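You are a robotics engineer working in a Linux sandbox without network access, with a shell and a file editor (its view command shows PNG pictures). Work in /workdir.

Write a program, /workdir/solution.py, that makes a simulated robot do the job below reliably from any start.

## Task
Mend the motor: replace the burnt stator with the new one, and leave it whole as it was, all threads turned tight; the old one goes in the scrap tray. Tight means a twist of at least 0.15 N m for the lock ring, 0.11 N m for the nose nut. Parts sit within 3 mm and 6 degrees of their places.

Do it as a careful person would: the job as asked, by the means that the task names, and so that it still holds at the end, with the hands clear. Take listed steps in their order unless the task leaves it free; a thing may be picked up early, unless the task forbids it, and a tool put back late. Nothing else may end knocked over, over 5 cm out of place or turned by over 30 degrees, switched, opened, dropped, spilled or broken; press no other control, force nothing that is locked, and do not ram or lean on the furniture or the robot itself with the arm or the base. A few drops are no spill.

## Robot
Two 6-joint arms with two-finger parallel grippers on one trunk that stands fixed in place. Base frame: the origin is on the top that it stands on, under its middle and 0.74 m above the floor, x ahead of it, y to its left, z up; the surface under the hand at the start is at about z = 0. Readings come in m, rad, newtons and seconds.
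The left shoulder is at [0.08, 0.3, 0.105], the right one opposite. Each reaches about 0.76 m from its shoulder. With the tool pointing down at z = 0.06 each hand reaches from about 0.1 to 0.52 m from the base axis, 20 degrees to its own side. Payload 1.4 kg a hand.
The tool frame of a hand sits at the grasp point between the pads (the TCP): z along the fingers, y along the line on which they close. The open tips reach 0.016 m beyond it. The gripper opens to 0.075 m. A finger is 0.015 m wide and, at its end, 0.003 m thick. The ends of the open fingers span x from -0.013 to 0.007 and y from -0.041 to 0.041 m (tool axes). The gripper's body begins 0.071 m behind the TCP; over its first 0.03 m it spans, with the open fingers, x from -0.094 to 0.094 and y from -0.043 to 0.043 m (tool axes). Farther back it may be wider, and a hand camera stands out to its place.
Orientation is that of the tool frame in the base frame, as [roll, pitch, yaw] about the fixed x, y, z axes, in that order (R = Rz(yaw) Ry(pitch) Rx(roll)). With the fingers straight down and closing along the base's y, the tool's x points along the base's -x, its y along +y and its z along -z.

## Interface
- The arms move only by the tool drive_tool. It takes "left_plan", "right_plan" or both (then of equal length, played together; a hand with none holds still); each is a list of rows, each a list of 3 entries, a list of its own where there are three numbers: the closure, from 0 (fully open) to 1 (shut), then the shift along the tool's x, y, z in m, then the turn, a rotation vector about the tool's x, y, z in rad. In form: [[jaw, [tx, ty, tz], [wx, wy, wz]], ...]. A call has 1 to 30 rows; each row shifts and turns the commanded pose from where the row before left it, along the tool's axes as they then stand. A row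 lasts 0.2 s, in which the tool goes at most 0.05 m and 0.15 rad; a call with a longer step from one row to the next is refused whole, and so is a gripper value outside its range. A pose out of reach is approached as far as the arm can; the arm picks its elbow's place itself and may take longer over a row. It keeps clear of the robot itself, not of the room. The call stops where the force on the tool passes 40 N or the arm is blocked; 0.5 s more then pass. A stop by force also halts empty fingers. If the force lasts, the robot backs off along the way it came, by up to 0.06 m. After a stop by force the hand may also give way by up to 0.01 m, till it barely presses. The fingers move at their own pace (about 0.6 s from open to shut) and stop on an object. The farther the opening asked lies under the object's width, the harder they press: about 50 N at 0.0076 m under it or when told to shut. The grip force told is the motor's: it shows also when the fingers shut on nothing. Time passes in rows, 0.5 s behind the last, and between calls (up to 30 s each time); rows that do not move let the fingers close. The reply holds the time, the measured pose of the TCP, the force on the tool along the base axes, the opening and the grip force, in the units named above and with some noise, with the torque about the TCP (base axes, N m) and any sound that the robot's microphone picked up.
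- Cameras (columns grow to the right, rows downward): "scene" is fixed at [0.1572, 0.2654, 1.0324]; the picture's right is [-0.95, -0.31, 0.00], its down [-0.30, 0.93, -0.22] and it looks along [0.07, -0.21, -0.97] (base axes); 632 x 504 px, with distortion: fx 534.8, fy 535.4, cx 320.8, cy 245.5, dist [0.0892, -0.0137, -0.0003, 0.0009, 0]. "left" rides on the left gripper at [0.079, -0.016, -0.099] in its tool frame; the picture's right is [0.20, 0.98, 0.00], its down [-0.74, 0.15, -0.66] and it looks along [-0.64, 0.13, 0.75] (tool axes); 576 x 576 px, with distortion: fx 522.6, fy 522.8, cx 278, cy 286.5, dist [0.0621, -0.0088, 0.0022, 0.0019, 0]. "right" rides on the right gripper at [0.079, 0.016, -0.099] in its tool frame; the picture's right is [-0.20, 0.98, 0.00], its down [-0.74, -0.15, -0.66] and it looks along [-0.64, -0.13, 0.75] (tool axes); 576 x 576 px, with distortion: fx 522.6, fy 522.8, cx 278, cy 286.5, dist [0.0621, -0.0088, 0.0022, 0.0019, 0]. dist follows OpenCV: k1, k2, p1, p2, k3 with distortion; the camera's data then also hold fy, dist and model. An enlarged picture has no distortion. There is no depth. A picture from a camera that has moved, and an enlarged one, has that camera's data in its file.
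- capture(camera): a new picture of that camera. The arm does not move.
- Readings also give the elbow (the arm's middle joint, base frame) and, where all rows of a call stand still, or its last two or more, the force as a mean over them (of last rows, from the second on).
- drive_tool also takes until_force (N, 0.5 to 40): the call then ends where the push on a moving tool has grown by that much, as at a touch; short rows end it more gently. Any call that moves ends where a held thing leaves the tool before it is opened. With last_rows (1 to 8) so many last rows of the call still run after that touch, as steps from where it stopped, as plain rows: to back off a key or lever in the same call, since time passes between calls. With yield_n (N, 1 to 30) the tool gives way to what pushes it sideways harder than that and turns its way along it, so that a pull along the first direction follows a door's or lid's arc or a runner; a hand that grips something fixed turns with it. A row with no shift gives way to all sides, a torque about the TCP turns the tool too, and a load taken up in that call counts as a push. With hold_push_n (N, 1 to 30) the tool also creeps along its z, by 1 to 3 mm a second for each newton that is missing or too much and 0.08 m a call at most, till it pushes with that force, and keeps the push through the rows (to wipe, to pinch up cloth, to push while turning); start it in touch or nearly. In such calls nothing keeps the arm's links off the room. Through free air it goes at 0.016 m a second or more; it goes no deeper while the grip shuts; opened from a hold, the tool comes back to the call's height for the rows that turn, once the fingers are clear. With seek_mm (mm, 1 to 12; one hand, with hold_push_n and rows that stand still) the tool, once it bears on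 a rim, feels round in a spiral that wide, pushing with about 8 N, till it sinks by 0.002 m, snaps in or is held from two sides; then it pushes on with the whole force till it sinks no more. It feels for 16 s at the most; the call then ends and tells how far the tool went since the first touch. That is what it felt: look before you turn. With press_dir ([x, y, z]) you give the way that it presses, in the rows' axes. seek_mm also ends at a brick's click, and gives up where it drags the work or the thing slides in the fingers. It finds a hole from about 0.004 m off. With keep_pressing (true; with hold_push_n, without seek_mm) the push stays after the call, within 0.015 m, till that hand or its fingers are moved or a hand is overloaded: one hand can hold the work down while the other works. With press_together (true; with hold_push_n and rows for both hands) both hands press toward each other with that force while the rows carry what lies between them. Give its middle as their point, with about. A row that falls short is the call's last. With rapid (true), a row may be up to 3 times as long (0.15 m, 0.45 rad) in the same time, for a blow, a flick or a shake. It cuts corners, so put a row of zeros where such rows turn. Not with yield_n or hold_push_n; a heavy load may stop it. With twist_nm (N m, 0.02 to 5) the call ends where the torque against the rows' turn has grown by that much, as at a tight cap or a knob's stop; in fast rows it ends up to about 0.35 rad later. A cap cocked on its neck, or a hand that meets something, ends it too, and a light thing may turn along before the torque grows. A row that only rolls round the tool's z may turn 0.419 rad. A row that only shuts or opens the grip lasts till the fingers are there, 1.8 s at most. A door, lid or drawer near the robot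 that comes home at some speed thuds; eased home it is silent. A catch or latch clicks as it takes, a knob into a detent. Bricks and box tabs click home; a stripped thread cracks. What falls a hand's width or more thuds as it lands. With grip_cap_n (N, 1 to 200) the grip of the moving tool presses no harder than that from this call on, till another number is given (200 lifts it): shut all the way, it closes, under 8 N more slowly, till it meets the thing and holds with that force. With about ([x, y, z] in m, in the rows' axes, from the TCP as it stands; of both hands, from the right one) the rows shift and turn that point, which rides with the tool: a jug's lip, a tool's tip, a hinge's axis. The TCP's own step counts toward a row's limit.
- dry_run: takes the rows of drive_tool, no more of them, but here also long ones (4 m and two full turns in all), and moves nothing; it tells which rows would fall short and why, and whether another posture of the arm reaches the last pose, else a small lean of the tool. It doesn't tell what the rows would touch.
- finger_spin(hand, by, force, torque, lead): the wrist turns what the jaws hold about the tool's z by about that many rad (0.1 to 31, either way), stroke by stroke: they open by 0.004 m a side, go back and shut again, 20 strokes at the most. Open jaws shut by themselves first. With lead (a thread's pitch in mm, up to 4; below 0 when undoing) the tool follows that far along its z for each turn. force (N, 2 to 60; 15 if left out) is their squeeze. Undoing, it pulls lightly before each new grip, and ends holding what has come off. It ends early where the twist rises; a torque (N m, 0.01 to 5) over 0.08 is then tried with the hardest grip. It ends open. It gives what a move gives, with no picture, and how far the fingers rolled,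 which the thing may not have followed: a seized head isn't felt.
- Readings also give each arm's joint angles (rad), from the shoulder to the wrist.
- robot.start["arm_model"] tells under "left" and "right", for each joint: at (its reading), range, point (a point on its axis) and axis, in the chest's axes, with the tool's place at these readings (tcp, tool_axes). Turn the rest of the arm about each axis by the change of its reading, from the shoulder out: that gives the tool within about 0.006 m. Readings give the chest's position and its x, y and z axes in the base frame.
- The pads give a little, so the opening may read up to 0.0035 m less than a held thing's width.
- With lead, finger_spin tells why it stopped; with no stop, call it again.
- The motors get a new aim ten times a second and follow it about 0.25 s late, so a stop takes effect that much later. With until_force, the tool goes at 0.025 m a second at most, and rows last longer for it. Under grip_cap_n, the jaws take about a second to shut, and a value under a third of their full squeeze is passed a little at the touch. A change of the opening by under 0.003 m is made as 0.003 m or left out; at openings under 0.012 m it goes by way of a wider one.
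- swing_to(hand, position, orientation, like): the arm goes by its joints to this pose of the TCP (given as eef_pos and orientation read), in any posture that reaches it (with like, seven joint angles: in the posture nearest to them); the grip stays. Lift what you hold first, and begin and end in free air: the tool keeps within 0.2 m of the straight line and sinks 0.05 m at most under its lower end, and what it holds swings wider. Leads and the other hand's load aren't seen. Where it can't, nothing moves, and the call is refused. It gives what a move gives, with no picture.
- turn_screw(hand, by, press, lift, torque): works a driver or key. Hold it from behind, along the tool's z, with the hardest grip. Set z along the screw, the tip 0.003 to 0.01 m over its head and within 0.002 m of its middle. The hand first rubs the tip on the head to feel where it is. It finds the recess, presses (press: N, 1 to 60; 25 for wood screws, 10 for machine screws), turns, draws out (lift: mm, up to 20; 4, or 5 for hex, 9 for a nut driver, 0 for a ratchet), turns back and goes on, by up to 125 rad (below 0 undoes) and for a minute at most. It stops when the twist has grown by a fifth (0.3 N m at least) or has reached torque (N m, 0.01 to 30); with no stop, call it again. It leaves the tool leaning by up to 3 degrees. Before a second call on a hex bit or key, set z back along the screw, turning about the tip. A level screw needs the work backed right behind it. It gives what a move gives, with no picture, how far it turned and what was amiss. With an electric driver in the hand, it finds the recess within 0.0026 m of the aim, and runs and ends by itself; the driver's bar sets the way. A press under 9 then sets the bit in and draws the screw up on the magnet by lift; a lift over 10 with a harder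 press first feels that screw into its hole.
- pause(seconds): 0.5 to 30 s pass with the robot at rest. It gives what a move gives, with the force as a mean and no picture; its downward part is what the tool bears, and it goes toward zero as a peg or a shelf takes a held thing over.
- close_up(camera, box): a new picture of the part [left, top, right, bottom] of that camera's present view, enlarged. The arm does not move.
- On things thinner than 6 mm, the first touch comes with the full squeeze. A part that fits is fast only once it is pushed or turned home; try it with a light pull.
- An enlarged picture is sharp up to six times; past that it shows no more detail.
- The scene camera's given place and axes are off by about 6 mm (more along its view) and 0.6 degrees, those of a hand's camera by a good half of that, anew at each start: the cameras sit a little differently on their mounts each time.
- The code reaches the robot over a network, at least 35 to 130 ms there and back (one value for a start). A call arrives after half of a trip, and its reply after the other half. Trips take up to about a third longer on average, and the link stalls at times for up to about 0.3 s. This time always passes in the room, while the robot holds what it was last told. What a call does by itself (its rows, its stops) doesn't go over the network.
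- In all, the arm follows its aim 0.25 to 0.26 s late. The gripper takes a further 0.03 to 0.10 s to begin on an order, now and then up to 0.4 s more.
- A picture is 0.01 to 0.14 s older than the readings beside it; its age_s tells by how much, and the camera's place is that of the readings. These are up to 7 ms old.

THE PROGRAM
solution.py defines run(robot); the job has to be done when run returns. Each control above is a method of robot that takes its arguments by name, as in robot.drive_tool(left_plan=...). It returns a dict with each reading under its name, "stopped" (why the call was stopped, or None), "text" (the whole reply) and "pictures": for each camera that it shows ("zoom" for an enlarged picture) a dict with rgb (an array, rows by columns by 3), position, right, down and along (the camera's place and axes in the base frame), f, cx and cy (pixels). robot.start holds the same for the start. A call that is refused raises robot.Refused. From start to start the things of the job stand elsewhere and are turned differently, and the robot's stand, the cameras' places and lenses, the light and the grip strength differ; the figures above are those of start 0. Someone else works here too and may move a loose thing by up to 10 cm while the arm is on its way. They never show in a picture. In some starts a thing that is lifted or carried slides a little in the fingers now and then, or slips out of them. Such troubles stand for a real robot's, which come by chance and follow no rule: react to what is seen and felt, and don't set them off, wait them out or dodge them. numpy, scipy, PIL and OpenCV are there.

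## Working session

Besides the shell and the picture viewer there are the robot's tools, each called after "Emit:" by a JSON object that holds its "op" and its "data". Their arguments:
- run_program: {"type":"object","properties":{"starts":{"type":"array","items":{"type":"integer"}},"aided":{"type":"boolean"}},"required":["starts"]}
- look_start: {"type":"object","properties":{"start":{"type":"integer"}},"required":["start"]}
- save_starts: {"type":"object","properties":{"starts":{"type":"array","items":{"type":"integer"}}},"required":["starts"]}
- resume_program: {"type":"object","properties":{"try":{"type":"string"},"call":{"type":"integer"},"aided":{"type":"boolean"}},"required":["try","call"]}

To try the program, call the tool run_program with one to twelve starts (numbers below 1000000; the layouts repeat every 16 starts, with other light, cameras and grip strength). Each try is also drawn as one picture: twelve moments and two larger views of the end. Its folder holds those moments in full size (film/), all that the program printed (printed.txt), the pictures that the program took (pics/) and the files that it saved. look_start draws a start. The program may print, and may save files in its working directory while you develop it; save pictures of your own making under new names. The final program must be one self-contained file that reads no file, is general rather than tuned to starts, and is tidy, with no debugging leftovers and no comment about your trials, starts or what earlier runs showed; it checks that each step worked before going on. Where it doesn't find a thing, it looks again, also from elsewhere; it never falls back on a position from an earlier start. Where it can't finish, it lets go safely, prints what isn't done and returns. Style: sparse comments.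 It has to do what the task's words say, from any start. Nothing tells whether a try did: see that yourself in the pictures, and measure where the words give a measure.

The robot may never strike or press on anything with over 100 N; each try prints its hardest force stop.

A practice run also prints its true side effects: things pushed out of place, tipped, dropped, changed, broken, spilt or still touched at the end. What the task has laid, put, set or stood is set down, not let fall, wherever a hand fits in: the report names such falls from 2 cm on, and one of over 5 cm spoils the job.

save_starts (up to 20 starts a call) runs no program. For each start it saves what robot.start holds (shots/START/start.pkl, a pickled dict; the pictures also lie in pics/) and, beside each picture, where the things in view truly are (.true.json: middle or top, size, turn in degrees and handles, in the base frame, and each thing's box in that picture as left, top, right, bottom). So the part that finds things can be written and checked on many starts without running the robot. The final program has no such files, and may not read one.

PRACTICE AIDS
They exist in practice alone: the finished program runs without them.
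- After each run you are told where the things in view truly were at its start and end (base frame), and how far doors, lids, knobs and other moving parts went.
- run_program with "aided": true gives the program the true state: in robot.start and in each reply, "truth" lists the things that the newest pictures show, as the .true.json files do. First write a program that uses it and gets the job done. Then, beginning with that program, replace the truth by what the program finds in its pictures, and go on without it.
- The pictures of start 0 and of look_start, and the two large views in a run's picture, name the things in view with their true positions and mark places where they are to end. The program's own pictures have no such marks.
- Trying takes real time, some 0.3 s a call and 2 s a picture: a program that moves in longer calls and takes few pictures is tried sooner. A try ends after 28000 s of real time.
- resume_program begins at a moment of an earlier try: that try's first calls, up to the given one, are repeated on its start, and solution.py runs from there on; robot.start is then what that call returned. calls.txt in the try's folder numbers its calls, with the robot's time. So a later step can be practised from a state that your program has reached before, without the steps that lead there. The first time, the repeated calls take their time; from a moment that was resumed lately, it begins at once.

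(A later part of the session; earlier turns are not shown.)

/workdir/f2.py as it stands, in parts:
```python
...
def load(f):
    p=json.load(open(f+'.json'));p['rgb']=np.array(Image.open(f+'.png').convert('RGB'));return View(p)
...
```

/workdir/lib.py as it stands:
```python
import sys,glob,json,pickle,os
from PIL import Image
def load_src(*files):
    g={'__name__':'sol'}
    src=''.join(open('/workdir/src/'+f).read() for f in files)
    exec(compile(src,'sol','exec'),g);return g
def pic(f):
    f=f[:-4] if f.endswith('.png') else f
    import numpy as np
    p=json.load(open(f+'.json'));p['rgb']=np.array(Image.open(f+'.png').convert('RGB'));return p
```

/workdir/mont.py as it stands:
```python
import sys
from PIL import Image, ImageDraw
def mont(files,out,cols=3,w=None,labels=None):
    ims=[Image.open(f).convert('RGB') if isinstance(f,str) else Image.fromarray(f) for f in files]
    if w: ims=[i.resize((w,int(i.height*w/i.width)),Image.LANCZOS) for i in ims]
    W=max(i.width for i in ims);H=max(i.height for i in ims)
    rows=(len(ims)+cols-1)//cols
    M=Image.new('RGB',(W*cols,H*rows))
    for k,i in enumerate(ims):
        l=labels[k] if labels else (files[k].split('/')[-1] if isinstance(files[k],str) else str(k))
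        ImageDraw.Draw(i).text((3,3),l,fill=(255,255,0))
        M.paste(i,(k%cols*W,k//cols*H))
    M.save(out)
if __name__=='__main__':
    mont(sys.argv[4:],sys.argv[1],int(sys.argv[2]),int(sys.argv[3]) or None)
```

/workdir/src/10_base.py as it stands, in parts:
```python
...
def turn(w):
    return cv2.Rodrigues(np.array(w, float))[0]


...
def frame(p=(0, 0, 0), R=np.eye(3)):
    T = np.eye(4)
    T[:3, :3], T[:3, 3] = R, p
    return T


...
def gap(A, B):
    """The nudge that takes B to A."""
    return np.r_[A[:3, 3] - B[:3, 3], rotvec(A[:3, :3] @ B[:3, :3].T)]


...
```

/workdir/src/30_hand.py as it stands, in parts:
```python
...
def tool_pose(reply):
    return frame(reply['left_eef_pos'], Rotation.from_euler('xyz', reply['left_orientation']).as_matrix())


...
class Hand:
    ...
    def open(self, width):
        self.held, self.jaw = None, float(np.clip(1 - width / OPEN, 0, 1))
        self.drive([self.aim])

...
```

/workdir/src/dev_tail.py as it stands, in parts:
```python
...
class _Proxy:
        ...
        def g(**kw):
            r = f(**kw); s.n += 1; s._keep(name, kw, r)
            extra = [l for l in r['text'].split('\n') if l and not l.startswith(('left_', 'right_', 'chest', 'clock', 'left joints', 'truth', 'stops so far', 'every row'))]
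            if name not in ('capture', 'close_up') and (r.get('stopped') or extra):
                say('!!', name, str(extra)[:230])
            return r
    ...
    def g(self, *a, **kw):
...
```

View /workdir/runs/020_start19/film.png

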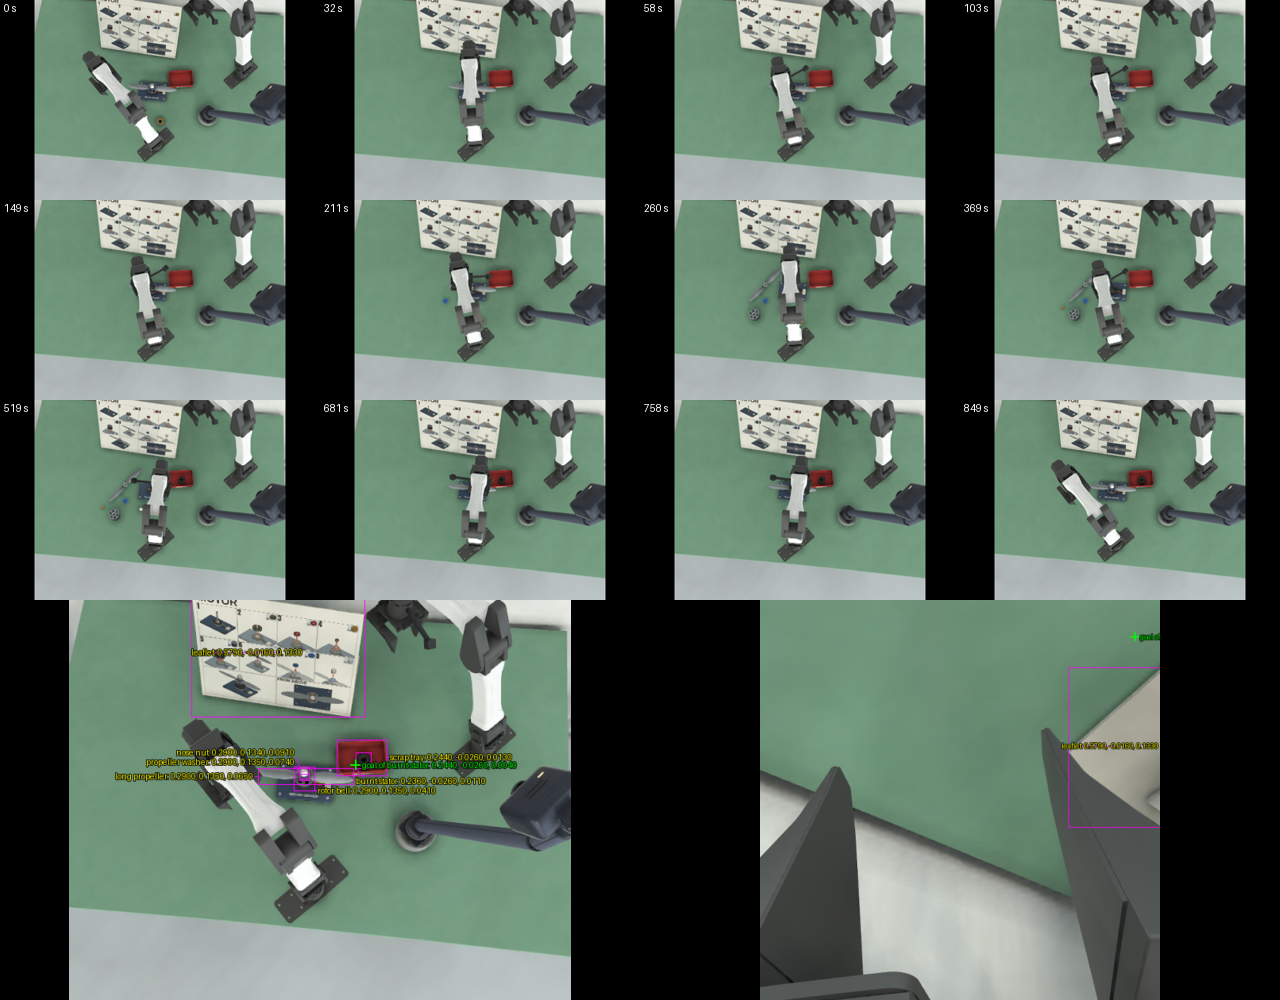

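```bash
cd /workdir && cat > lg.py <<'E'
import sys,pickle,numpy as np
from lib import *
globals().update(load_src('10_base.py','20_plate.py','25_parts.py','30_hand.py'))
np.set_printoptions(linewidth=220,suppress=True,precision=1)
L=pickle.load(open('runs/%s/log.pkl'%sys.argv[1],'rb'))
rng=[tuple(map(int,a.split('-'))) for a in sys.argv[2:]]
aim=tool_pose(L[0][3])
for n,name,kw,r in L[1:]:
    if name=='dry_run':continue
    before=aim
    if name=='drive_tool':
        for j,t,w in kw['left_plan']: aim=aim@frame(t,turn(w))
    read=tool_pose(r)
    if any(a<=n<=b for a,b in rng):
        print(n,'%.1f'%r['clock'],name[:5],len(kw.get('left_plan',[])),'d',(aim-before)[:3,3]*1e3,'read',read[:3,3]*1e3,'lag',gap(aim,read)*[1e3,1e3,1e3,57,57,57],'F',np.array(r['left_contact_force']),'w%.1f'%(r['left_grip_width']*1e3))
    if r.get('stopped'): aim=read
E
python3 lg.py 020_start19 126-130 156-160 172-176 181-184 189-192 265-269; grep -v ' fit(' runs/020_start8/say.txt | grep -v 'twirl\|comes_away\|shut(nut\|shut(ring' | cut -c1-200
```

```text
#0 t0 survey()
#4 t2  learn_seat(.) -> False  
#7 t4  learn_seat(.) -> True  
#22 t13  plate True [-3.5 -0.8  1.5 -2.1 -2.7 -0.1] [306.2 117.7  44.3]
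#25 t16  plate True [-1.  -1.1 -0.6  1.2 -1.  -0.7] [322.7 106.   43.7]
#28 t20  plate True [-0.6 -0.3 -0.3 -0.2  0.1 -0.2] [321.6 105.5  43.8]
#31 t22  plate True [ 0.3 -0.1 -0.3 -0.1 -0.  -0. ] [321.6 105.1  43.8]
#31 t22  search(stator [186.  28.])
#34 t29   sight(stator . [186.  28.] 0.12) -> T[184.   30.2   3.4] tilt 0 yaw 0  {[0.188, 0.022] z0.0 yaw -106.0 tilt 0 n34}
#34 t29 take_off(nut)
#37 t33  level_on_shaft(nut .) -> 0.0787  {[0.325, 0.099] z0.078 yaw -135.0 tilt 0 n37}
#37 t33  unscrew(nut)
#39 t35   plate True [ 0.3  1.2 -0.1  0.  -0.   0.8] [322.8 104.8  44.3]
#116 t183  park(nut)
#125 t191   sight(nut . [241.9 173.3] 0.02) -> T[240.1 172.3  -0.7] tilt 0 yaw -0  {[0.24, 0.166] z0.0 yaw -45.0 tilt 0 n125}
#125 t191   set_down(nut T[239.1 172.   18.7] tilt 0 yaw -104 0.043) -> None | tcp[-80.4  69.5  43.2] r1.93 l0.00 w43.4 tw-0.02 
#125 t191 take_off(washer)
#127 t196  level_on_shaft(washer .) -> 0.06832  {[0.325, 0.099] z0.07 yaw -135.0 tilt 0 n127}
#130 t200  shut(washer T[323.2 104.   69.6] tilt 0 yaw -37 25) -> None | tcp[ 0.  -0.4 85. ] r-0.00 l-0.00 w23.7 foot[-0.2 -0.2 69.6] hold[ 0.2  0.  15.4] -0.2 tw-0.01 
#131 t201  park(washer)
#139 t208   sight(washer . [269.5 226.2] 0.02) -> T[269.  227.3  -2. ] tilt 0 yaw 0  {[0.269, 0.221] z0.0 yaw -119.0 tilt 0 n139}
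#139 t208   set_down(washer T[267.6 226.6  16. ] tilt 0 yaw 161 0.045) -> None | tcp[-54.1 121.5  42.8] r-0.00 l-0.01 w44.7 tw0.00 
#139 t208 take_off(propeller)
#141 t212  level_on_shaft(propeller .) -> 0.05939  {[0.325, 0.099] z0.06 yaw -135.0 tilt 0 n141}
#144 t216  shut(propeller T[323.3 104.1  60. ] tilt 0 yaw 44 25) -> None | tcp[ 0.5 -0.3 76.3] r1.41 l0.00 w23.0 foot[ 0.4 -0.4 60. ] hold[ 0.2  0.  16.3] 0.0 tw-0.03 
#145 t217  park(propeller)
#154 t227   sight(propeller . [409.1 204.2] 0.02) -> T[407.5 205.2   0.4] tilt 0 yaw 141  {[0.408, 0.202] z0.0 yaw 142.0 tilt 0 n154}
#154 t227   set_down(propeller T[407.1 203.9  16.3] tilt 0 yaw 142 0.044) -> None | tcp[ 85.9 100.1  42.6] r-0.40 l0.00 w43.9 tw0.02 
#154 t227 take_off(bell)
#157 t232  level_on_shaft(bell .) -> 0.02251  {[0.326, 0.099] z0.023 yaw -135.0 tilt 0 n157}
#160 t236  shut(bell T[323.5 103.7  23. ] tilt 0 yaw -37 25) -> None | tcp[ 0.7 -0.2 47.7] r-0.01 l0.08 w52.9 foot[ 0.2  0.3 23. ] hold[ 2.7  0.  24.5] 4.6 tw-0.03 
#161 t238  park(bell)
#170 t246   sight(bell . [422.4 304.3] 0.02) -> T[422.8 306.8  -0.7] tilt 0 yaw -0  {[0.421, 0.302] z0.0 yaw -97.0 tilt 0 n170}
#170 t246   set_down(bell T[420.7 303.5  24.8] tilt 5 yaw -179 0.074) -> None | tcp[ 96.8 201.7  53.1] r-0.01 l0.08 w73.8 tw0.00 
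#170 t246 take_off(spacer)
#173 t252  level_on_shaft(spacer .) -> 0.04662  {[0.325, 0.099] z0.046 yaw -135.0 tilt 0 n173}
#176 t255  ** Mishap in shut(spacer T[323.4 103.5  45.6] tilt 0 yaw -37 25): the fingers missed the brass spacer | tcp[-0.1  0.2 60.3] r-0.00 l-0.01 w26.7 tw0.02
#176 t255 recover(spacer)
#179 t257  level_on_shaft(spacer .) -> 0.04391  {[0.325, 0.099] z0.046 yaw -135.0 tilt 0 n179}
#179 t257 take_off(spacer)
#181 t258  level_on_shaft(spacer .) -> 0.04448  {[0.325, 0.099] z0.046 yaw -135.0 tilt 0 n181}
#184 t262  shut(spacer T[323.4 103.5  45.6] tilt 0 yaw -37 25) -> None | tcp[ 0.8 -0.3 63. ] r-0.01 l0.00 w14.8 foot[ 0.1  0.2 45.6] hold[ 0.9  0.  17.4] 0.2 tw-0.01 
#185 t264  park(spacer)
#194 t272   sight(spacer . [197.5 127.9] 0.02) -> T[198.5 127.5  -2.4] tilt 0 yaw 0  {[0.199, 0.123] z0.0 yaw -150.0 tilt 0 n194}
#194 t272   set_down(spacer T[197.3 127.   17.4] tilt 0 yaw 128 0.036) -> None | tcp[-125.7   25.9   45.3] r-0.01 l-0.00 w35.7 tw0.00 
#194 t272 take_off(ring)
#197 t276  level_on_shaft(ring .) -> 0.03526  {[0.325, 0.099] z0.036 yaw -135.0 tilt 0 n197}
#197 t276  unscrew(ring)
#199 t279   plate True [ 0.8  1.  -0.3 -0.  -0.   0.4] [323.9 103.6  43.7]
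#236 t350  park(ring)
#244 t358   sight(ring . [260.7 303.4] 0.02) -> T[259.8 304.4  -2.6] tilt 0 yaw 0  {[0.261, 0.298] z0.0 yaw -66.0 tilt 0 n244}
#244 t358   set_down(ring T[259.3 303.6  17.1] tilt 0 yaw -68 0.048) -> None | tcp[-65.4 202.5  44.2] r1.93 l0.00 w47.5 tw0.00 
#244 t358 take_off(stator)
#248 t368  level_on_shaft(stator .) -> 0.02122  {[0.325, 0.099] z0.022 yaw -135.0 tilt 0 n248}
#251 t372  shut(stator T[324.1 103.6  22. ] tilt 0 yaw -36 25) -> None | tcp[ 0.7 -0.9 37.6] r0.01 l-0.00 w41.0 foot[-0.2 -0.3 22. ] hold[ 1.   0.  15.6] -0.2 tw0.00 
#252 t374  scrap(stator)
#252 t374   search(. [ 218. -116.])
#255 t376    sight(. . [ 218. -116.] 0.12) -> T[ 212. -116.    0.] tilt 0 yaw 44  
#258 t378   sight(. . [ 212. -116.] 0.03) -> T[ 218. -118.    0.] tilt 0 yaw 44  
#264 t383   sight(stator . [ 211.1 -118. ] 0.02) -> T[ 207.1 -114.2    8. ] tilt 1 yaw 0  {[0.211, -0.118] z0.004 yaw -158.0 tilt 0 n264}
#264 t383   set_down(stator T[ 211.2 -114.7   23.7] tilt 17 yaw 121 0.0536) -> None | tcp[-116.9 -211.9   55. ] r0.20 l0.29 w53.8 tw0.03 
#264 t383 put_on(stator)
#264 t383  fetch(stator)
#264 t383   pick(stator .)
#268 t387    sight(stator . [184.   30.2] 0.02) -> T[187.   24.6  -3.3] tilt 0 yaw 0  {[0.188, 0.022] z0.0 yaw -106.0 tilt 0 n268}
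#270 t389    sight(stator . [187.   24.6] 0.02) -> T[185.4  26.8   1.7] tilt 0 yaw 0  {[0.188, 0.022] z0.0 yaw -106.0 tilt 0 n270}
#273 t392    shut(stator T[185.4  26.8   1.7] tilt 0 yaw 0 25) -> None | tcp[-138.7  -78.5   18.5] r0.00 l0.00 w40.6 foot[-139.4  -77.     1.7] hold[ 1.6  0.  16.9] -0.1 tw0.00 
#274 t393  offer(stator)
#276 t396   measure() -> None | tcp[  2.4  -1.6 115. ] r-0.00 l0.00 w40.4 foot[ 1.4 -0.9 97.7] hold[ 1.2  0.  17.3] -0.1 tw0.02 
#279 t398   measure() -> None | tcp[ 2.1 -1.1 73.4] r-0.00 l0.00 w40.4 foot[ 1.3 -0.7 55.7] hold[ 0.9 -0.2 17.7] 0.0 tw0.03 
#283 t402   press(0.041) -> None | tcp[ 0.6 -0.7 55.8] r-0.00 l-0.00 w40.4 foot[-0.3 -0.3 38.1] hold[ 0.9 -0.2 17.7] 0.0 tw0.02 
#284 t403   press(0.022) -> None | tcp[ 1.1 -1.1 39. ] r0.00 l-0.00 w40.4 foot[ 0.2 -0.6 21.3] hold[ 0.9 -0.2 17.7] 0.0 tw-0.01 
#288 t405  level_on_shaft(stator .) -> 0.02217  {[0.326, 0.099] z0.022 yaw -78.0 tilt 0 n288}
#288 t405 put_on(ring)
#288 t405  fetch(ring)
#288 t405   pick(ring .)
#292 t413    sight(ring . [259.8 304.4] 0.02) -> T[260.4 303.9  -3. ] tilt 0 yaw -0  {[0.261, 0.298] z0.0 yaw -66.0 tilt 0 n292}
#294 t414    sight(ring . [260.4 303.9] 0.02) -> T[260.6 303.8  -3. ] tilt 0 yaw -0  {[0.261, 0.298] z0.0 yaw -66.0 tilt 0 n294}
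#298 t419  offer(ring)
#300 t422   plate True [ 0.6 -0.9  0.6 -0.1  0.   0.1] [324.  103.5  43.9]
#300 t422   measure() -> None | tcp[  3.2   0.8 119.9] r1.94 l-0.01 w26.7 foot[  2.3  -1.3 105.9] hold[ 2.1  0.3 14. ] -0.7 tw0.00 
#303 t424   measure() -> None | tcp[ 2.1  1.8 71.7] r1.94 l-0.01 w26.7 foot[ 1.8  2.8 51.6] hold[-1.1  0.6 20.1] -1.0 tw0.02 
#307 t428   press(0.03975) -> None | tcp[ 0.5 -1.5 60.6] r1.95 l-0.02 w26.7 foot[ 0.1 -0.6 40.5] hold[-1.1  0.6 20.1] -1.0 tw0.03 
#307 t428  screw_on(ring)
#345 t504   !! drive_tool ['stopped in row 4 (left hand): the torque grew by the amount asked; the commanded pose is now the measured one']
#364 t525   tighten(ring) -> True | tcp[ 0.9 -0.4 54.2] r0.13 l0.00 w25.6 foot[ 0.  -0.  36.4] hold[ 1.   0.  17.8] -0.2 tw0.39 
#367 t527  level_on_shaft(ring .) -> 0.035  {[0.325, 0.099] z0.036 yaw -100.0 tilt 0 n367}
#367 t527 put_on(spacer)
#367 t527  fetch(spacer)
#367 t527   pick(spacer .)
#371 t531    sight(spacer . [198.5 127.6] 0.02) -> T[197.4 127.6   0.2] tilt 0 yaw 0  {[0.199, 0.123] z0.0 yaw -150.0 tilt 0 n371}
#373 t532    sight(spacer . [197.4 127.6] 0.02) -> T[198.1 126.7  -1.4] tilt 0 yaw 0  {[0.199, 0.123] z0.0 yaw -150.0 tilt 0 n373}
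#376 t535    shut(spacer T[198.1 126.7  -1.4] tilt 0 yaw 0 25) -> None | tcp[-125.8   21.6   16.7] r0.01 l-0.00 w14.8 foot[-126.5   22.4   -1.4] hold[ 1.1  0.  18.1] -0.2 tw-0.04 
#377 t536  offer(spacer)
#379 t539   measure() -> None | tcp[ -1.3  -2.  120.1] r0.00 l0.01 w14.8 foot[ -0.6  -2.2 100.1] hold[-0.6  0.2 20. ] -0.6 tw0.01 
#383 t542   press(0.083) -> None | tcp[ -0.6   0.5 102.7] r0.00 l-0.01 w14.8 foot[-0.1  0.5 82.6] hold[-0.6  0.2 20. ] -0.6 tw0.01 
#385 t544   plate True [ 0.1  0.8  1.  -0.  -0.   0.1] [323.8 103.5  44.3]
#385 t544   measure() -> None | tcp[-1.6  1.8 95.6] r0.00 l0.03 w14.0 foot[ 0.1  0.6 76.9] hold[-1.4  0.2 18.8] -0.7 tw0.00 
#387 t547   measure() -> None | tcp[-0.9  1.1 94. ] r0.00 l0.04 w14.0 foot[ 0.7  0.2 75.9] hold[-1.1  0.3 18.2] -0.8 tw-0.02 
#389 t551   measure() -> None | tcp[-0.9  0.9 93.9] r0.01 l0.04 w14.0 foot[ 2.3 -1.4 72.6] hold[-3.1  0.3 21.4] -0.8 tw0.01 
#389 t551   ** Mishap in press(0.0456): the brass spacer does not go down the shaft | tcp[-0.9  0.9 93.9] r0.01 l0.04 w14.0 foot[ 2.3 -1.4 72.6] hold[-3.1  0.3 21.4] -0.8 tw0.01
#389 t551 recover(spacer)
#389 t551 put_on(spacer)
#389 t551  offer(spacer)
#391 t552   plate True [ 0.3 -1.1 -0.7 -0.1 -0.  -0. ] [323.7 103.4  44.3]
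#391 t552   measure() -> None | tcp[ -1.6   1.1 118.4] r0.00 l-0.01 w14.0 foot[ -2.4   1.6 100. ] hold[ 0.7  0.1 18.4] -0.9 tw-0.01 
#395 t556   press(0.083) -> None | tcp[-0.5  0.1 98. ] r0.00 l-0.02 w14.0 foot[-1.3  1.  79.6] hold[ 0.7  0.1 18.4] -0.9 tw0.01 
#397 t557   measure() -> None | tcp[-1.   0.6 93.7] r-0.00 l0.03 w14.0 foot[ 0.1 -0.1 75.6] hold[-0.9  0.1 18.1] -0.7 tw0.01 
#399 t561   measure() -> None | tcp[-1.   0.7 93.7] r-0.00 l0.03 w14.0 foot[ 0.3 -0.3 75.1] hold[-1.2 -0.1 18.6] -0.7 tw-0.01 
#401 t564   measure() -> None | tcp[-1.2  0.5 93.6] r0.00 l0.03 w14.0 foot[-1.8  1.1 78.6] hold[ 1.2 -0.  15. ] -0.7 tw0.00 
#401 t564   ** Mishap in press(0.0456): the brass spacer does not go down the shaft | tcp[-1.2  0.5 93.6] r0.00 l0.03 w14.0 foot[-1.8  1.1 78.6] hold[ 1.2 -0.  15. ] -0.7 tw0.00
#401 t564 recover(spacer)
#401 t564 put_on(spacer)
#401 t564  offer(spacer)
#403 t565   measure() -> None | tcp[  1.2  -0.3 113.2] r-0.00 l0.00 w14.0 foot[-0.1  0.8 95.5] hold[ 1.7  0.  17.7] -0.7 tw-0.04 
#407 t569   press(0.083) -> None | tcp[-0.4  0.3 98.2] r0.00 l-0.02 w14.0 foot[-2.   1.5 80.5] hold[ 1.7  0.  17.7] -0.7 tw0.05 
#409 t571   measure() -> None | tcp[-0.7  0.7 93.8] r0.00 l0.02 w14.0 foot[ 0.   0.1 75.8] hold[-0.5 -0.  18. ] -0.6 tw0.02 
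#411 t574   measure() -> None | tcp[-0.5  0.8 93.9] r0.00 l0.03 w14.0 foot[-0.5  0.6 77.2] hold[ 0.3 -0.1 16.7] -0.6 tw0.04 
#413 t577   measure() -> None | tcp[-0.5  0.7 93.7] r0.00 l0.02 w14.0 foot[ 0.5 -0.2 75.1] hold[-0.9 -0.  18.7] -0.6 tw-0.02 
#413 t577   ** Mishap in press(0.0456): the brass spacer does not go down the shaft | tcp[-0.5  0.7 93.7] r0.00 l0.02 w14.0 foot[ 0.5 -0.2 75.1] hold[-0.9 -0.  18.7] -0.6 tw-0.02
#413 t577 recover(spacer)
#413 t577 put_on(spacer)
#413 t577  offer(spacer)
#415 t579   measure() -> None | tcp[ -0.6   0.8 113.1] r0.01 l-0.01 w14.0 foot[-0.9  1.1 94.7] hold[ 0.2  0.  18.4] -0.6 tw0.02 
#419 t582   press(0.083) -> None | tcp[-0.3 -0.1 99.7] r-0.00 l-0.02 w14.0 foot[-0.7  0.3 81.3] hold[ 0.2  0.  18.4] -0.6 tw0.00 
#421 t584   measure() -> None | tcp[-0.8  0.6 93.7] r-0.00 l0.03 w14.0 foot[ 0.6 -0.3 74.9] hold[-1.1  0.  18.8] -0.6 tw-0.02 
#423 t587   measure() -> None | tcp[-0.8  0.7 93.7] r-0.00 l0.03 w14.0 foot[ 0.9 -0.6 74.3] hold[-1.5 -0.  19.4] -0.6 tw0.04 
#425 t591   measure() -> None | tcp[-1.   0.9 93.5] r0.00 l0.03 w14.0 foot[ 0.6 -0.2 75.5] hold[-1.3  0.  18.1] -0.9 tw-0.02 
#425 t591   ** Mishap in press(0.0456): the brass spacer does not go down the shaft | tcp[-1.   0.9 93.5] r0.00 l0.03 w14.0 foot[ 0.6 -0.2 75.5] hold[-1.3  0.  18.1] -0.9 tw-0.02
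#425 t591 recover(spacer)
#425 t591 put_on(spacer)
#425 t591  offer(spacer)
#427 t592   plate True [ 0.5 -0.8 -0.9 -0.  -0.  -0. ] [323.8 103.4  44.3]
#427 t592   measure() -> None | tcp[ -0.9   0.5 113.7] r0.00 l-0.01 w14.0 foot[-3.2  2.1 98.4] hold[ 2.5 -0.1 15.3] -0.8 tw0.01 
#432 t595   measure() -> None | tcp[  2.5  -2.  102. ] r0.00 l-0.01 w14.0 foot[-0.1 -0.2 85.9] hold[ 3.  -0.  16.1] -0.8 tw0.01 
#434 t599   measure() -> None | tcp[  2.   -2.  102.4] r0.00 l-0.01 w14.0 foot[-0.3 -0.1 85.8] hold[ 2.8  0.  16.6] -0.8 tw-0.04 
#436 t602   measure() -> None | tcp[  2.1  -1.4 102.2] r0.00 l-0.01 w14.0 foot[ 1.2 -0.6 83.5] hold[ 1.   0.  18.7] -0.8 tw0.01 
#436 t602   press(0.083) -> None | tcp[  2.1  -1.4 102.2] r0.00 l-0.01 w14.0 foot[ 1.2 -0.6 83.5] hold[ 1.   0.  18.7] -0.8 tw0.01 
#438 t604   measure() -> None | tcp[ 3.2 -1.8 81.2] r-0.00 l0.03 w14.0 foot[ 3.  -1.5 62.5] hold[ 1.   0.  18.7] -0.8 tw0.06 
#440 t608   measure() -> None | tcp[ 2.8 -2.  80.1] r-0.00 l0.02 w13.5 foot[ 2.4 -1.6 61.4] hold[ 1.   0.  18.7] -0.8 tw-0.01 
#442 t611   measure() -> None | tcp[ 2.8 -1.8 79.9] r0.00 l0.02 w13.5 foot[ 2.4 -1.4 61.2] hold[ 1.   0.  18.7] -0.8 tw0.03 
#442 t611   ** Mishap in press(0.0456): the brass spacer does not go down the shaft | tcp[ 2.8 -1.8 79.9] r0.00 l0.02 w13.5 foot[ 2.4 -1.4 61.2] hold[ 1.   0.  18.7] -0.8 tw0.03
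#442 t611 recover(spacer)
#442 t611 put_on(spacer)
#442 t611  offer(spacer)
#444 t613   measure() -> None | tcp[  1.4  -0.7 113.5] r0.00 l-0.01 w13.5 foot[ 0.5  0.1 94.8] hold[ 1.   0.  18.7] -0.8 tw-0.01 
#448 t616   press(0.083) -> None | tcp[ 0.5 -0.8 97.3] r0.00 l-0.01 w13.5 foot[-0.4 -0.  78.6] hold[ 1.   0.  18.7] -0.8 tw0.02 
#450 t618   measure() -> None | tcp[-1.6  0.2 78.7] r0.00 l0.01 w12.7 foot[-3.4  1.6 55.9] hold[ 2.4  0.1 22.8] -0.6 tw-0.06 
#452 t621   measure() -> None | tcp[-1.9  0.5 78.2] r0.01 l-0.00 w12.7 foot[-8.9  5.4 51.8] hold[ 8.5 -0.1 26.4] -0.6 tw-0.03 
#454 t625   measure() -> None | tcp[-2.   0.8 78.2] r0.01 l-0.00 w12.7 foot[-6.2  3.3 46.6] hold[ 4.6 -0.3 31.6] -0.5 tw0.01 
#454 t625   press(0.0456) -> None | tcp[-2.   0.8 78.2] r0.01 l-0.00 w12.7 foot[-6.2  3.3 46.6] hold[ 4.6 -0.3 31.6] -0.5 tw0.01 
#458 t628  plate True [-0.7 -1.2 -0.3 -0.1  0.  -0.4] [324.3 103.5  44.7]
#458 t628  level_on_shaft(spacer .) -> None  {[0.162, 0.122] z-0.003 yaw 93.0 tilt 90 n457}
#460 t629  level_on_shaft(spacer .) -> None  {[0.162, 0.122] z-0.003 yaw 93.0 tilt 90 n457}
#460 t629  ** Mishap in put_on(spacer): the brass spacer is not home | tcp[ 0.8 -0.6 87. ] r0.00 l-0.01 w35.7 tw-0.04
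#460 t629 recover(spacer)
#463 t630  level_on_shaft(spacer .) -> None  {[0.162, 0.122] z-0.003 yaw 93.0 tilt 90 n457}
#465 t631  level_on_shaft(spacer .) -> None  {[0.162, 0.122] z-0.003 yaw 93.0 tilt 90 n457}
#465 t631  search(spacer [325.1 102.8])
#468 t633   sight(spacer . [325.1 102.8] 0.12) -> T[302.5  82.2  11. ] tilt 0 yaw 0  {[0.162, 0.122] z-0.003 yaw 93.0 tilt 90 n457}
#468 t633 put_on(spacer)
#468 t633  fetch(spacer)
#468 t633   pick(spacer .)
#471 t637    sight(spacer . [302.5  82.2] 0.02) -> T[296.2  72.4   9.9] tilt 0 yaw -0  {[0.162, 0.122] z-0.003 yaw 93.0 tilt 90 n457}
#473 t638    sight(spacer . [296.2  72.4] 0.02) -> T[297.2  69.6  15.1] tilt 89 yaw 159  {[0.162, 0.122] z-0.003 yaw 93.0 tilt 90 n457}
#473 t638    ** Mishap in pick(spacer .): the brass spacer is not where it was | tcp[-25.5 -30.1  40.2] r-1.53 l0.08 w35.7 tw-0.07
#473 t638 recover(spacer)
#476 t644  level_on_shaft(spacer .) -> None  {[0.162, 0.122] z-0.003 yaw 93.0 tilt 90 n457}
#478 t645  level_on_shaft(spacer .) -> None  {[0.162, 0.122] z-0.003 yaw 93.0 tilt 90 n457}
#478 t645  search(spacer [296.2  72.4])
#481 t646   sight(spacer . [296.2  72.4] 0.12) -> T[287.6  64.9  13.8] tilt 88 yaw 44  {[0.162, 0.122] z-0.003 yaw 93.0 tilt 90 n457}
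#481 t646 put_on(spacer)
#481 t646  fetch(spacer)
#481 t646   pick(spacer .)
#484 t651    sight(spacer . [290.7  68. ] 0.02) -> None  {[0.162, 0.122] z-0.003 yaw 93.0 tilt 90 n457}
#484 t651    ** Mishap in pick(spacer .): the brass spacer is not where it was | tcp[-53.7 -57.3  71.2] r1.66 l0.53 w35.7 tw0.01
#484 t651 recover(spacer)
#485 t652  search(spacer [287.6  64.9])
#488 t655   sight(spacer . [287.6  64.9] 0.12) -> T[287.1  74.   15. ] tilt 86 yaw 44  {[0.162, 0.122] z-0.003 yaw 93.0 tilt 90 n457}
#488 t655 put_on(spacer)
#488 t655  fetch(spacer)
#488 t655   pick(spacer .)
#491 t660    sight(spacer . [284.  71.] 0.02) -> T[294.1  85.3  14.3] tilt 87 yaw -55  {[0.162, 0.122] z-0.003 yaw 93.0 tilt 90 n457}
#493 t663    sight(spacer . [296.6  81.8] 0.02) -> T[285.7  65.   16.4] tilt 89 yaw 44  {[0.162, 0.122] z-0.003 yaw 93.0 tilt 90 n457}
#496 t668    ** Mishap in shut(spacer T[291.9  71.1  16.6] tilt 89 yaw -136 25): the fingers missed the brass spacer | tcp[-45.  -43.7  35.6] r-1.41 l-0.55 w0.0 tw0.01
#496 t668 retire()
#498 t676 real 942 cpu 26 calls 498Traceback (most recent call last):
  File "/workdir/lg.py", line 13, in <module>
    read=tool_pose(r)
  File "sol", line 628, in tool_pose
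KeyError: 'left_eef_pos'
```

```bash
cd /workdir && sed -i "s/    if name=='dry_run':continue/    if 'left_eef_pos' not in r:continue/" lg.py && python3 lg.py 020_start19 126-130 172-176 181-184 265-269 398-402; echo; python3 lg.py 020_start8 378-389 428-454; ls runs/020_start8/pics | grep png | tr '\n' ' ' | cut -c1-1500
```

```text
126 195.3 drive 30 d [  41.9 -110.3   56.9] read [291.5 137.5 104.7] lag [ 2.4  0.4 -4.5  0.2  0.3 -0.1] F [ 1.5 -0.7  3.2] w42.5
128 196.4 drive 2 d [  0.5  -1.4 -15.2] read [291.8 136.1  88.1] lag [ 2.5  0.3 -3.1  0.   0.1  0.2] F [-1.1  0.1  1.3] w42.5
129 197.1 drive 1 d [-0.1  0.2 -1.6] read [292.2 136.2  85.5] lag [ 2.   0.4 -2.1 -0.1  0.1  0.2] F [ 1.6 -0.1  0.7] w42.5
130 198.9 drive 1 d [0. 0. 0.] read [292.2 136.4  85.4] lag [ 2.   0.2 -2.  -0.1  0.1  0.1] F [-0.3 -0.2  0.3] w23.5
172 254.3 drive 13 d [ -20.4 -234.1   25. ] read [292.  137.3  78.6] lag [ 1.4  0.4 -1.7  0.1 -0.1  0.2] F [1.2 0.1 2.3] w35.8
174 255.4 drive 2 d [ -0.1  -1.3 -15.4] read [292.2 135.8  64. ] lag [ 1.   0.6 -2.4  0.1 -0.   0.2] F [0.5 0.7 1.4] w35.8
175 256.2 drive 1 d [-0.5  0.3 -3.8] read [291.  136.8  59.6] lag [ 1.7 -0.  -1.8  0.1 -0.1  0.2] F [0.8 0.5 1.5] w35.8
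176 257.5 drive 1 d [0. 0. 0.] read [290.5 137.1  58.3] lag [ 2.2 -0.3 -0.5 -0.  -0.3  0.1] F [0.6 0.9 0.9] w26.4
182 261.5 drive 2 d [  1.1  -0.4 -11. ] read [292.4 135.3  70.5] lag [ 2.2  1.3 -2.5 -0.3  0.   0.3] F [ 5.2 -2.   1.5] w36.5
183 262.4 drive 2 d [-0.7  1.  -8. ] read [292.2 136.7  62.1] lag [ 1.7  1.  -2.2 -0.2  0.3  0.2] F [0.3 0.3 0.2] w36.5
184 263.8 drive 1 d [0. 0. 0.] read [291.7 136.5  60.3] lag [ 2.2  1.2 -0.4 -0.3 -0.   0.1] F [1.8 0.1 1.7] w26.4
265 390.1 drive 6 d [  5.  -26.1 -75.3] read [292.1 136.9  60.7] lag [ 1.4  0.3  0.1  0.2 -0.1 -0.3] F [ 0.9 -0.7  1.5] w61.7
267 391.4 drive 3 d [ -0.1  -1.2 -18.6] read [291.7 136.4  43.6] lag [ 1.8 -0.4 -1.5  0.2  0.1 -0.1] F [0.8 1.1 2. ] w61.7
268 392.2 drive 1 d [ 0.2 -0.5 -4.6] read [292.6 135.6  38.5] lag [ 1.  -0.2 -1.   0.2  0.1  0.1] F [-0.5  0.7  0.7] w61.7
269 394.1 drive 1 d [0. 0. 0.] read [292.4 136.1  36.9] lag [ 1.2 -0.7  0.6 -0.   0.   0.4] F [-0.8  0.3  0.1] w40.8
398 558.7 drive 1 d [-1.  -0.2 -4.9] read [291.2 136.6 114.3] lag [ 0.1 -0.6 -2.1  0.1  0.2 -1.2] F [-1.   1.4 -1.2] w14.4
399 559.4 drive 1 d [ 0.7 -0.1 -1.6] read [292.2 136.9 112.2] lag [-0.1 -1.  -1.5  0.3  0.3 -1.2] F [-3.3  1.9 -0.7] w14.4
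400 560.2 drive 1 d [ 0.2  0.3 -1.5] read [291.9 136.6 110.9] lag [ 0.4 -0.3 -1.7  0.2  0.4 -1.2] F [-1.   1.  -0.1] w14.4
401 561.1 drive 2 d [  0.3   0.4 -10.2] read [293.7 135.4 101.2] lag [-1.1  1.3 -2.2  0.4  0.6 -1.2] F [ 0.8 -0.5  3.2] w14.4
402 562.7 drive 5 d [ -1.9   1.2 -37.9] read [292.9 135.7  63.5] lag [-2.1  2.2 -2.4  0.6  1.2 -1.2] F [ 2.2 -0.2  0.8] w14.2

378 539.2 drive 9 d [123.9 -27.1  90.1] read [326.5 105.1 120.9] lag [ 1.4  0.6 -3.6  0.3  0.4 -0.8] F [ 1.7 -0.3  1.2] w14.8
380 540.2 drive 1 d [ 0.9  2.  -6.1] read [327.6 106.8 113.8] lag [ 1.2  0.9 -2.5  0.1  0.3 -0.7] F [-4.1  1.9 -1.1] w14.8
381 541.0 drive 1 d [-0.3  0.3 -1.3] read [327.9 107.3 112.1] lag [ 0.6  0.6 -2.1 -0.1  0.2 -0.7] F [ 0.1 -0.4  0.4] w14.8
382 541.9 drive 1 d [-0.6 -0.3 -1.5] read [327.5 107.4 109.1] lag [ 0.4  0.3 -0.6 -0.3  0.2 -0.9] F [ 4.5 -2.4  1.9] w14.8
383 542.9 drive 2 d [-0.2 -0.4 -8.5] read [327.1 107.5 103.7] lag [ 0.6 -0.2 -3.7 -0.3  0.2 -0.9] F [ 2.2 -1.4  3. ] w14.8
384 544.6 drive 6 d [  0.2  -0.5 -40.5] read [325.9 108.   95. ] lag [  2.   -1.2 -35.6   1.4   2.   -0.9] F [ 0.7 -1.4 16.3] w14.0
386 547.8 drive 12 d [0. 0. 0.] read [326.7 107.3  93.5] lag [  1.2  -0.5 -34.1   1.5   2.   -0.9] F [ 1.1 -0.9 17.1] w14.0
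388 551.4 drive 14 d [0. 0. 0.] read [326.6 107.   93.4] lag [  1.3  -0.2 -34.    1.7   2.   -1.1] F [ 1.4 -0.9 16.7] w14.0
428 593.4 drive 1 d [ 3.2 -2.2 -4.4] read [328.9 105.7 112.7] lag [ 0.6 -1.6 -1.7  0.2  0.1 -1.1] F [ 0.6 -0.7  0.8] w14.0
429 594.2 drive 1 d [ 0.  -0.4 -4.6] read [329.3 104.4 109.1] lag [ 0.2 -0.6 -2.8  0.1  0.2 -1. ] F [-3.5  4.1 -2. ] w14.0
430 595.0 drive 1 d [-0.9  0.1 -3. ] read [328.2 104.6 104.5] lag [ 0.4 -0.7 -1.2 -0.1  0.  -1.1] F [ 0.5 -0.1  1. ] w14.0
431 595.9 drive 2 d [ 0.2 -0.1 -8.3] read [329.3 103.8 103. ] lag [-0.5 -0.  -8.   0.2  0.3 -1.1] F [ 2.  -1.3  5.4] w14.0
433 599.2 drive 12 d [0. 0. 0.] read [328.8 103.7 103.4] lag [-0.   0.1 -8.4  0.2  0.4 -1.1] F [ 4.5 -3.5  5.4] w14.0
435 602.8 drive 14 d [0. 0. 0.] read [329.  104.4 103.3] lag [-0.2 -0.6 -8.3 -0.1  0.5 -1. ] F [ 1.8 -1.8  4.9] w14.0
437 604.8 drive 6 d [ -1.1   0.7 -41.4] read [330.4 104.5  80.7] lag [ -2.7  -0.1 -27.1   1.3   2.8  -1. ] F [ 1.5 -0.1 11.8] w14.0
439 608.0 drive 12 d [0. 0. 0.] read [330.1 104.2  79.9] lag [ -2.4   0.2 -26.3   1.    2.2  -0.9] F [ 0.6 -0.4 13.8] w13.5
441 611.6 drive 14 d [0. 0. 0.] read [330.4 104.6  79.8] lag [ -2.7  -0.2 -26.2   1.1   2.2  -1.2] F [ 3.5 -2.2 14.3] w13.5
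443 613.0 drive 3 d [ 0.5  0.7 62.7] read [327.6 105.6 115. ] lag [ 0.6 -0.5  1.2 -0.1  0.1 -0.9] F [ 0.7 -0.4 -1.1] w13.5
445 614.0 drive 1 d [-0.5 -0.  -0.8] read [327.9 105.6 114.9] lag [-0.2 -0.5  0.5 -0.2  0.2 -0.9] F [-2.2  1.5 -1.6] w13.5
446 614.8 drive 1 d [-0.8 -0.  -3.2] read [328.5 105.6 114.1] lag [-1.6 -0.5 -1.9 -0.2  0.4 -1.1] F [-4.3  3.  -2.5] w13.5
447 615.6 drive 1 d [-0.8  0.8 -4.5] read [327.4 106.  109.4] lag [-1.3 -0.2 -1.7 -0.3  0.3 -1. ] F [0.  0.1 0.9] w13.5
448 616.5 drive 2 d [-0.2 -0.5 -9.7] read [327.2 106.   98.8] lag [-1.3 -0.6 -0.8 -0.2  0.3 -1.1] F [ 4.9 -3.1  1.9] w13.5
449 618.3 drive 5 d [  0.4   0.  -36.5] read [325.3 105.9  79.2] lag [  1.1  -0.5 -17.7   0.5   1.3  -0.9] F [ 3.2 -2.5 10.3] w12.7
451 621.5 drive 12 d [0. 0. 0.] read [325.5 106.6  78.8] lag [  0.9  -1.2 -17.3   0.5   0.8  -1. ] F [ 1.7 -1.1  9.6] w12.7
453 625.2 drive 14 d [0. 0. 0.] read [325.  106.4  78.8] lag [  1.4  -1.  -17.3   0.3   0.6  -1. ] F [ 1.8 -1.2  9.9] w12.7
000_left.png 000_right.png 000_scene.png 001_scene.png 004_left.png 007_left.png 011_left.png 014_left.png 017_left.png 020_left.png 024_left.png 027_left.png 031_left.png 034_left.png 038_left.png 042_left.png 044_left.png 055_left.png 065_left.png 075_left.png 085_left.png 095_left.png 105_left.png 114_left.png 124_left.png 134_left.png 150_left.png 152_left.png 165_left.png 167_left.png 182_left.png 185_left.png 199_left.png 202_left.png 209_left.png 211_left.png 225_left.png 228_left.png 230_left.png 239_left.png 248_left.png 257_left.png 266_left.png 280_left.png 284_left.png 292_left.png 295_left.png 301_left.png 305_left.png 307_left.png 314_left.png 317_left.png 326_left.png 330_left.png 332_left.png 339_left.png 342_left.png 354_left.png 361_left.png 369_left.png 376_left.png 384_left.png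 391_left.png 410_left.png 414_left.png 416_left.png 422_left.png 428_left.png 430_left.png 433_left.png 435_left.png 441_left.png 443_left.png 445_left.png 447_left.png 453_left.png 455_left.png 457_left.png 459_left.png 466_left.png 468_left.png 470_left.png 472_left.png 477_left.png 479_left.png 481_left.png 483_left.png 485_left.png 488_left.png 490_left.png 496_left.png 498_left.png 500_left.png 504_left.png 506_left.png 509_left.png 511_left.png 514_left.png 517_left.png 519_left.png 523_left.png 525_left.png 528_left.png 531_left.png 535_left.png 538_left.png 540_left.png 
```

```bash
cd /workdir && cat >> lib.py <<'E'
def views(run):
    import numpy as np
    V=pickle.load(open('/workdir/runs/%s/views.pkl'%run,'rb'))
    F=sorted((f for f in glob.glob('/workdir/runs/%s/pics/*.png'%run) if not os.path.basename(f).startswith('000') and 'right' not in f),key=lambda f:int(os.path.basename(f).split('_')[0]))
    assert len(F)==len(V),(len(F),len(V))
    for v,f in zip(V,F): v['file']=f
    return V
def as_view(g,v):
    import numpy as np
    w=g['View'](pic(v['file']),v['gain']); w.pose=v['pose']
    if v['tag']!='scene': w.hidden=g['hand_mask'](w,g['inverse'](v['tool'])@v['pose'],v['width'])
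    return w
E
cat > vw.py <<'E'
import sys
from lib import *
from mont import mont
V=views(sys.argv[1])
if len(sys.argv)==2:
    print(' '.join('%d:%s/%s'%(v['n'],v['tag'],(v['name'] or '').split(' ')[-1]) for v in V))
else:
    N={v['n']:v for v in V}; a=sys.argv[3:]; box=None
    if ',' in a[0]: box=tuple(map(int,a.pop(0).split(',')))
    import numpy as np
    ims=[np.array(Image.open(N[int(i)]['file']).convert('RGB').crop(box)) for i in a]
    mont(ims,'tmp/m.png',int(sys.argv[2]),1500//int(sys.argv[2]),a)
E
python3 vw.py 020_start8 4 170,200,410,440 379 385 387 389 391 397 432 434 438 442 450 454
```

```text
(no output)
```

View /workdir/tmp/m.png

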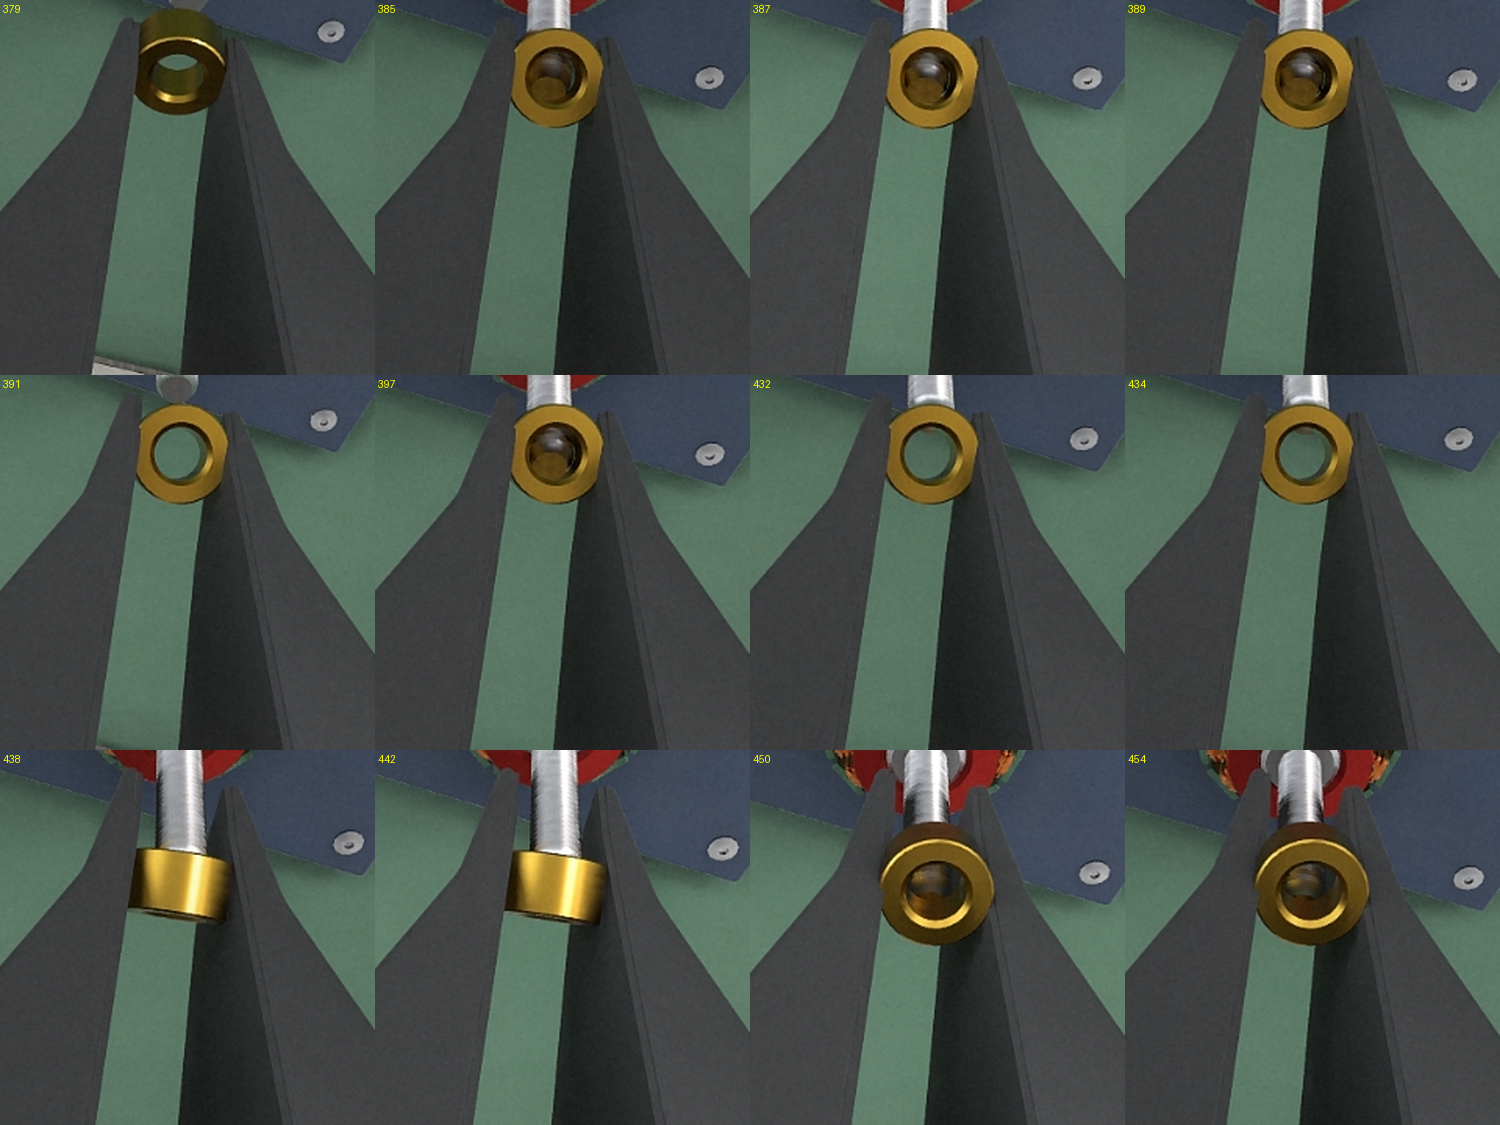

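```bash
cd /workdir && ls runs/*/pics/*zoom*.json | wc -l; f=$(ls runs/*/pics/*zoom*.json | tail -1); echo $f; cat $f; echo; cat runs/020_start8/pics/455_left.json; grep -n "close_up" src/*.py src_v1/*.py | head; python3 vw.py 020_start19 4 130,150,450,470 300 303 324 327 397 430 433 454 474 494 127 173
```

```text
41
runs/013_start0/pics/371_zoom.json
{"position": [0.1183, 0.2198, 0.1695], "right": [0.5121, 0.8587, -0.0228], "down": [0.6377, -0.3624, 0.6797], "along": [0.5754, -0.3626, -0.7332], "f": 1258.3, "cx": 283.5, "cy": 613.1, "age_s": 0.036}
{"position": [0.2576, 0.1404, 0.1958], "right": [0.41, 0.912, -0.0146], "down": [0.7185, -0.313, 0.6212], "along": [0.5619, -0.2651, -0.7836], "f": 522.6, "cx": 278.0, "cy": 286.5, "fy": 522.8, "dist": [0.0621, -0.0088, 0.0022, 0.0019, 0], "model": "radial", "age_s": 0.042}src/dev_tail.py:62:            if name not in ('capture', 'close_up') and (r.get('stopped') or extra):
src_v1/30_hand.py:97:            view = View(self.robot.close_up(camera='left', box=box)['pictures']['zoom'], self.gain)
src_v1/dev_tail.py:54:            if name not in ('capture', 'close_up') and (r.get('stopped') or extra):
```

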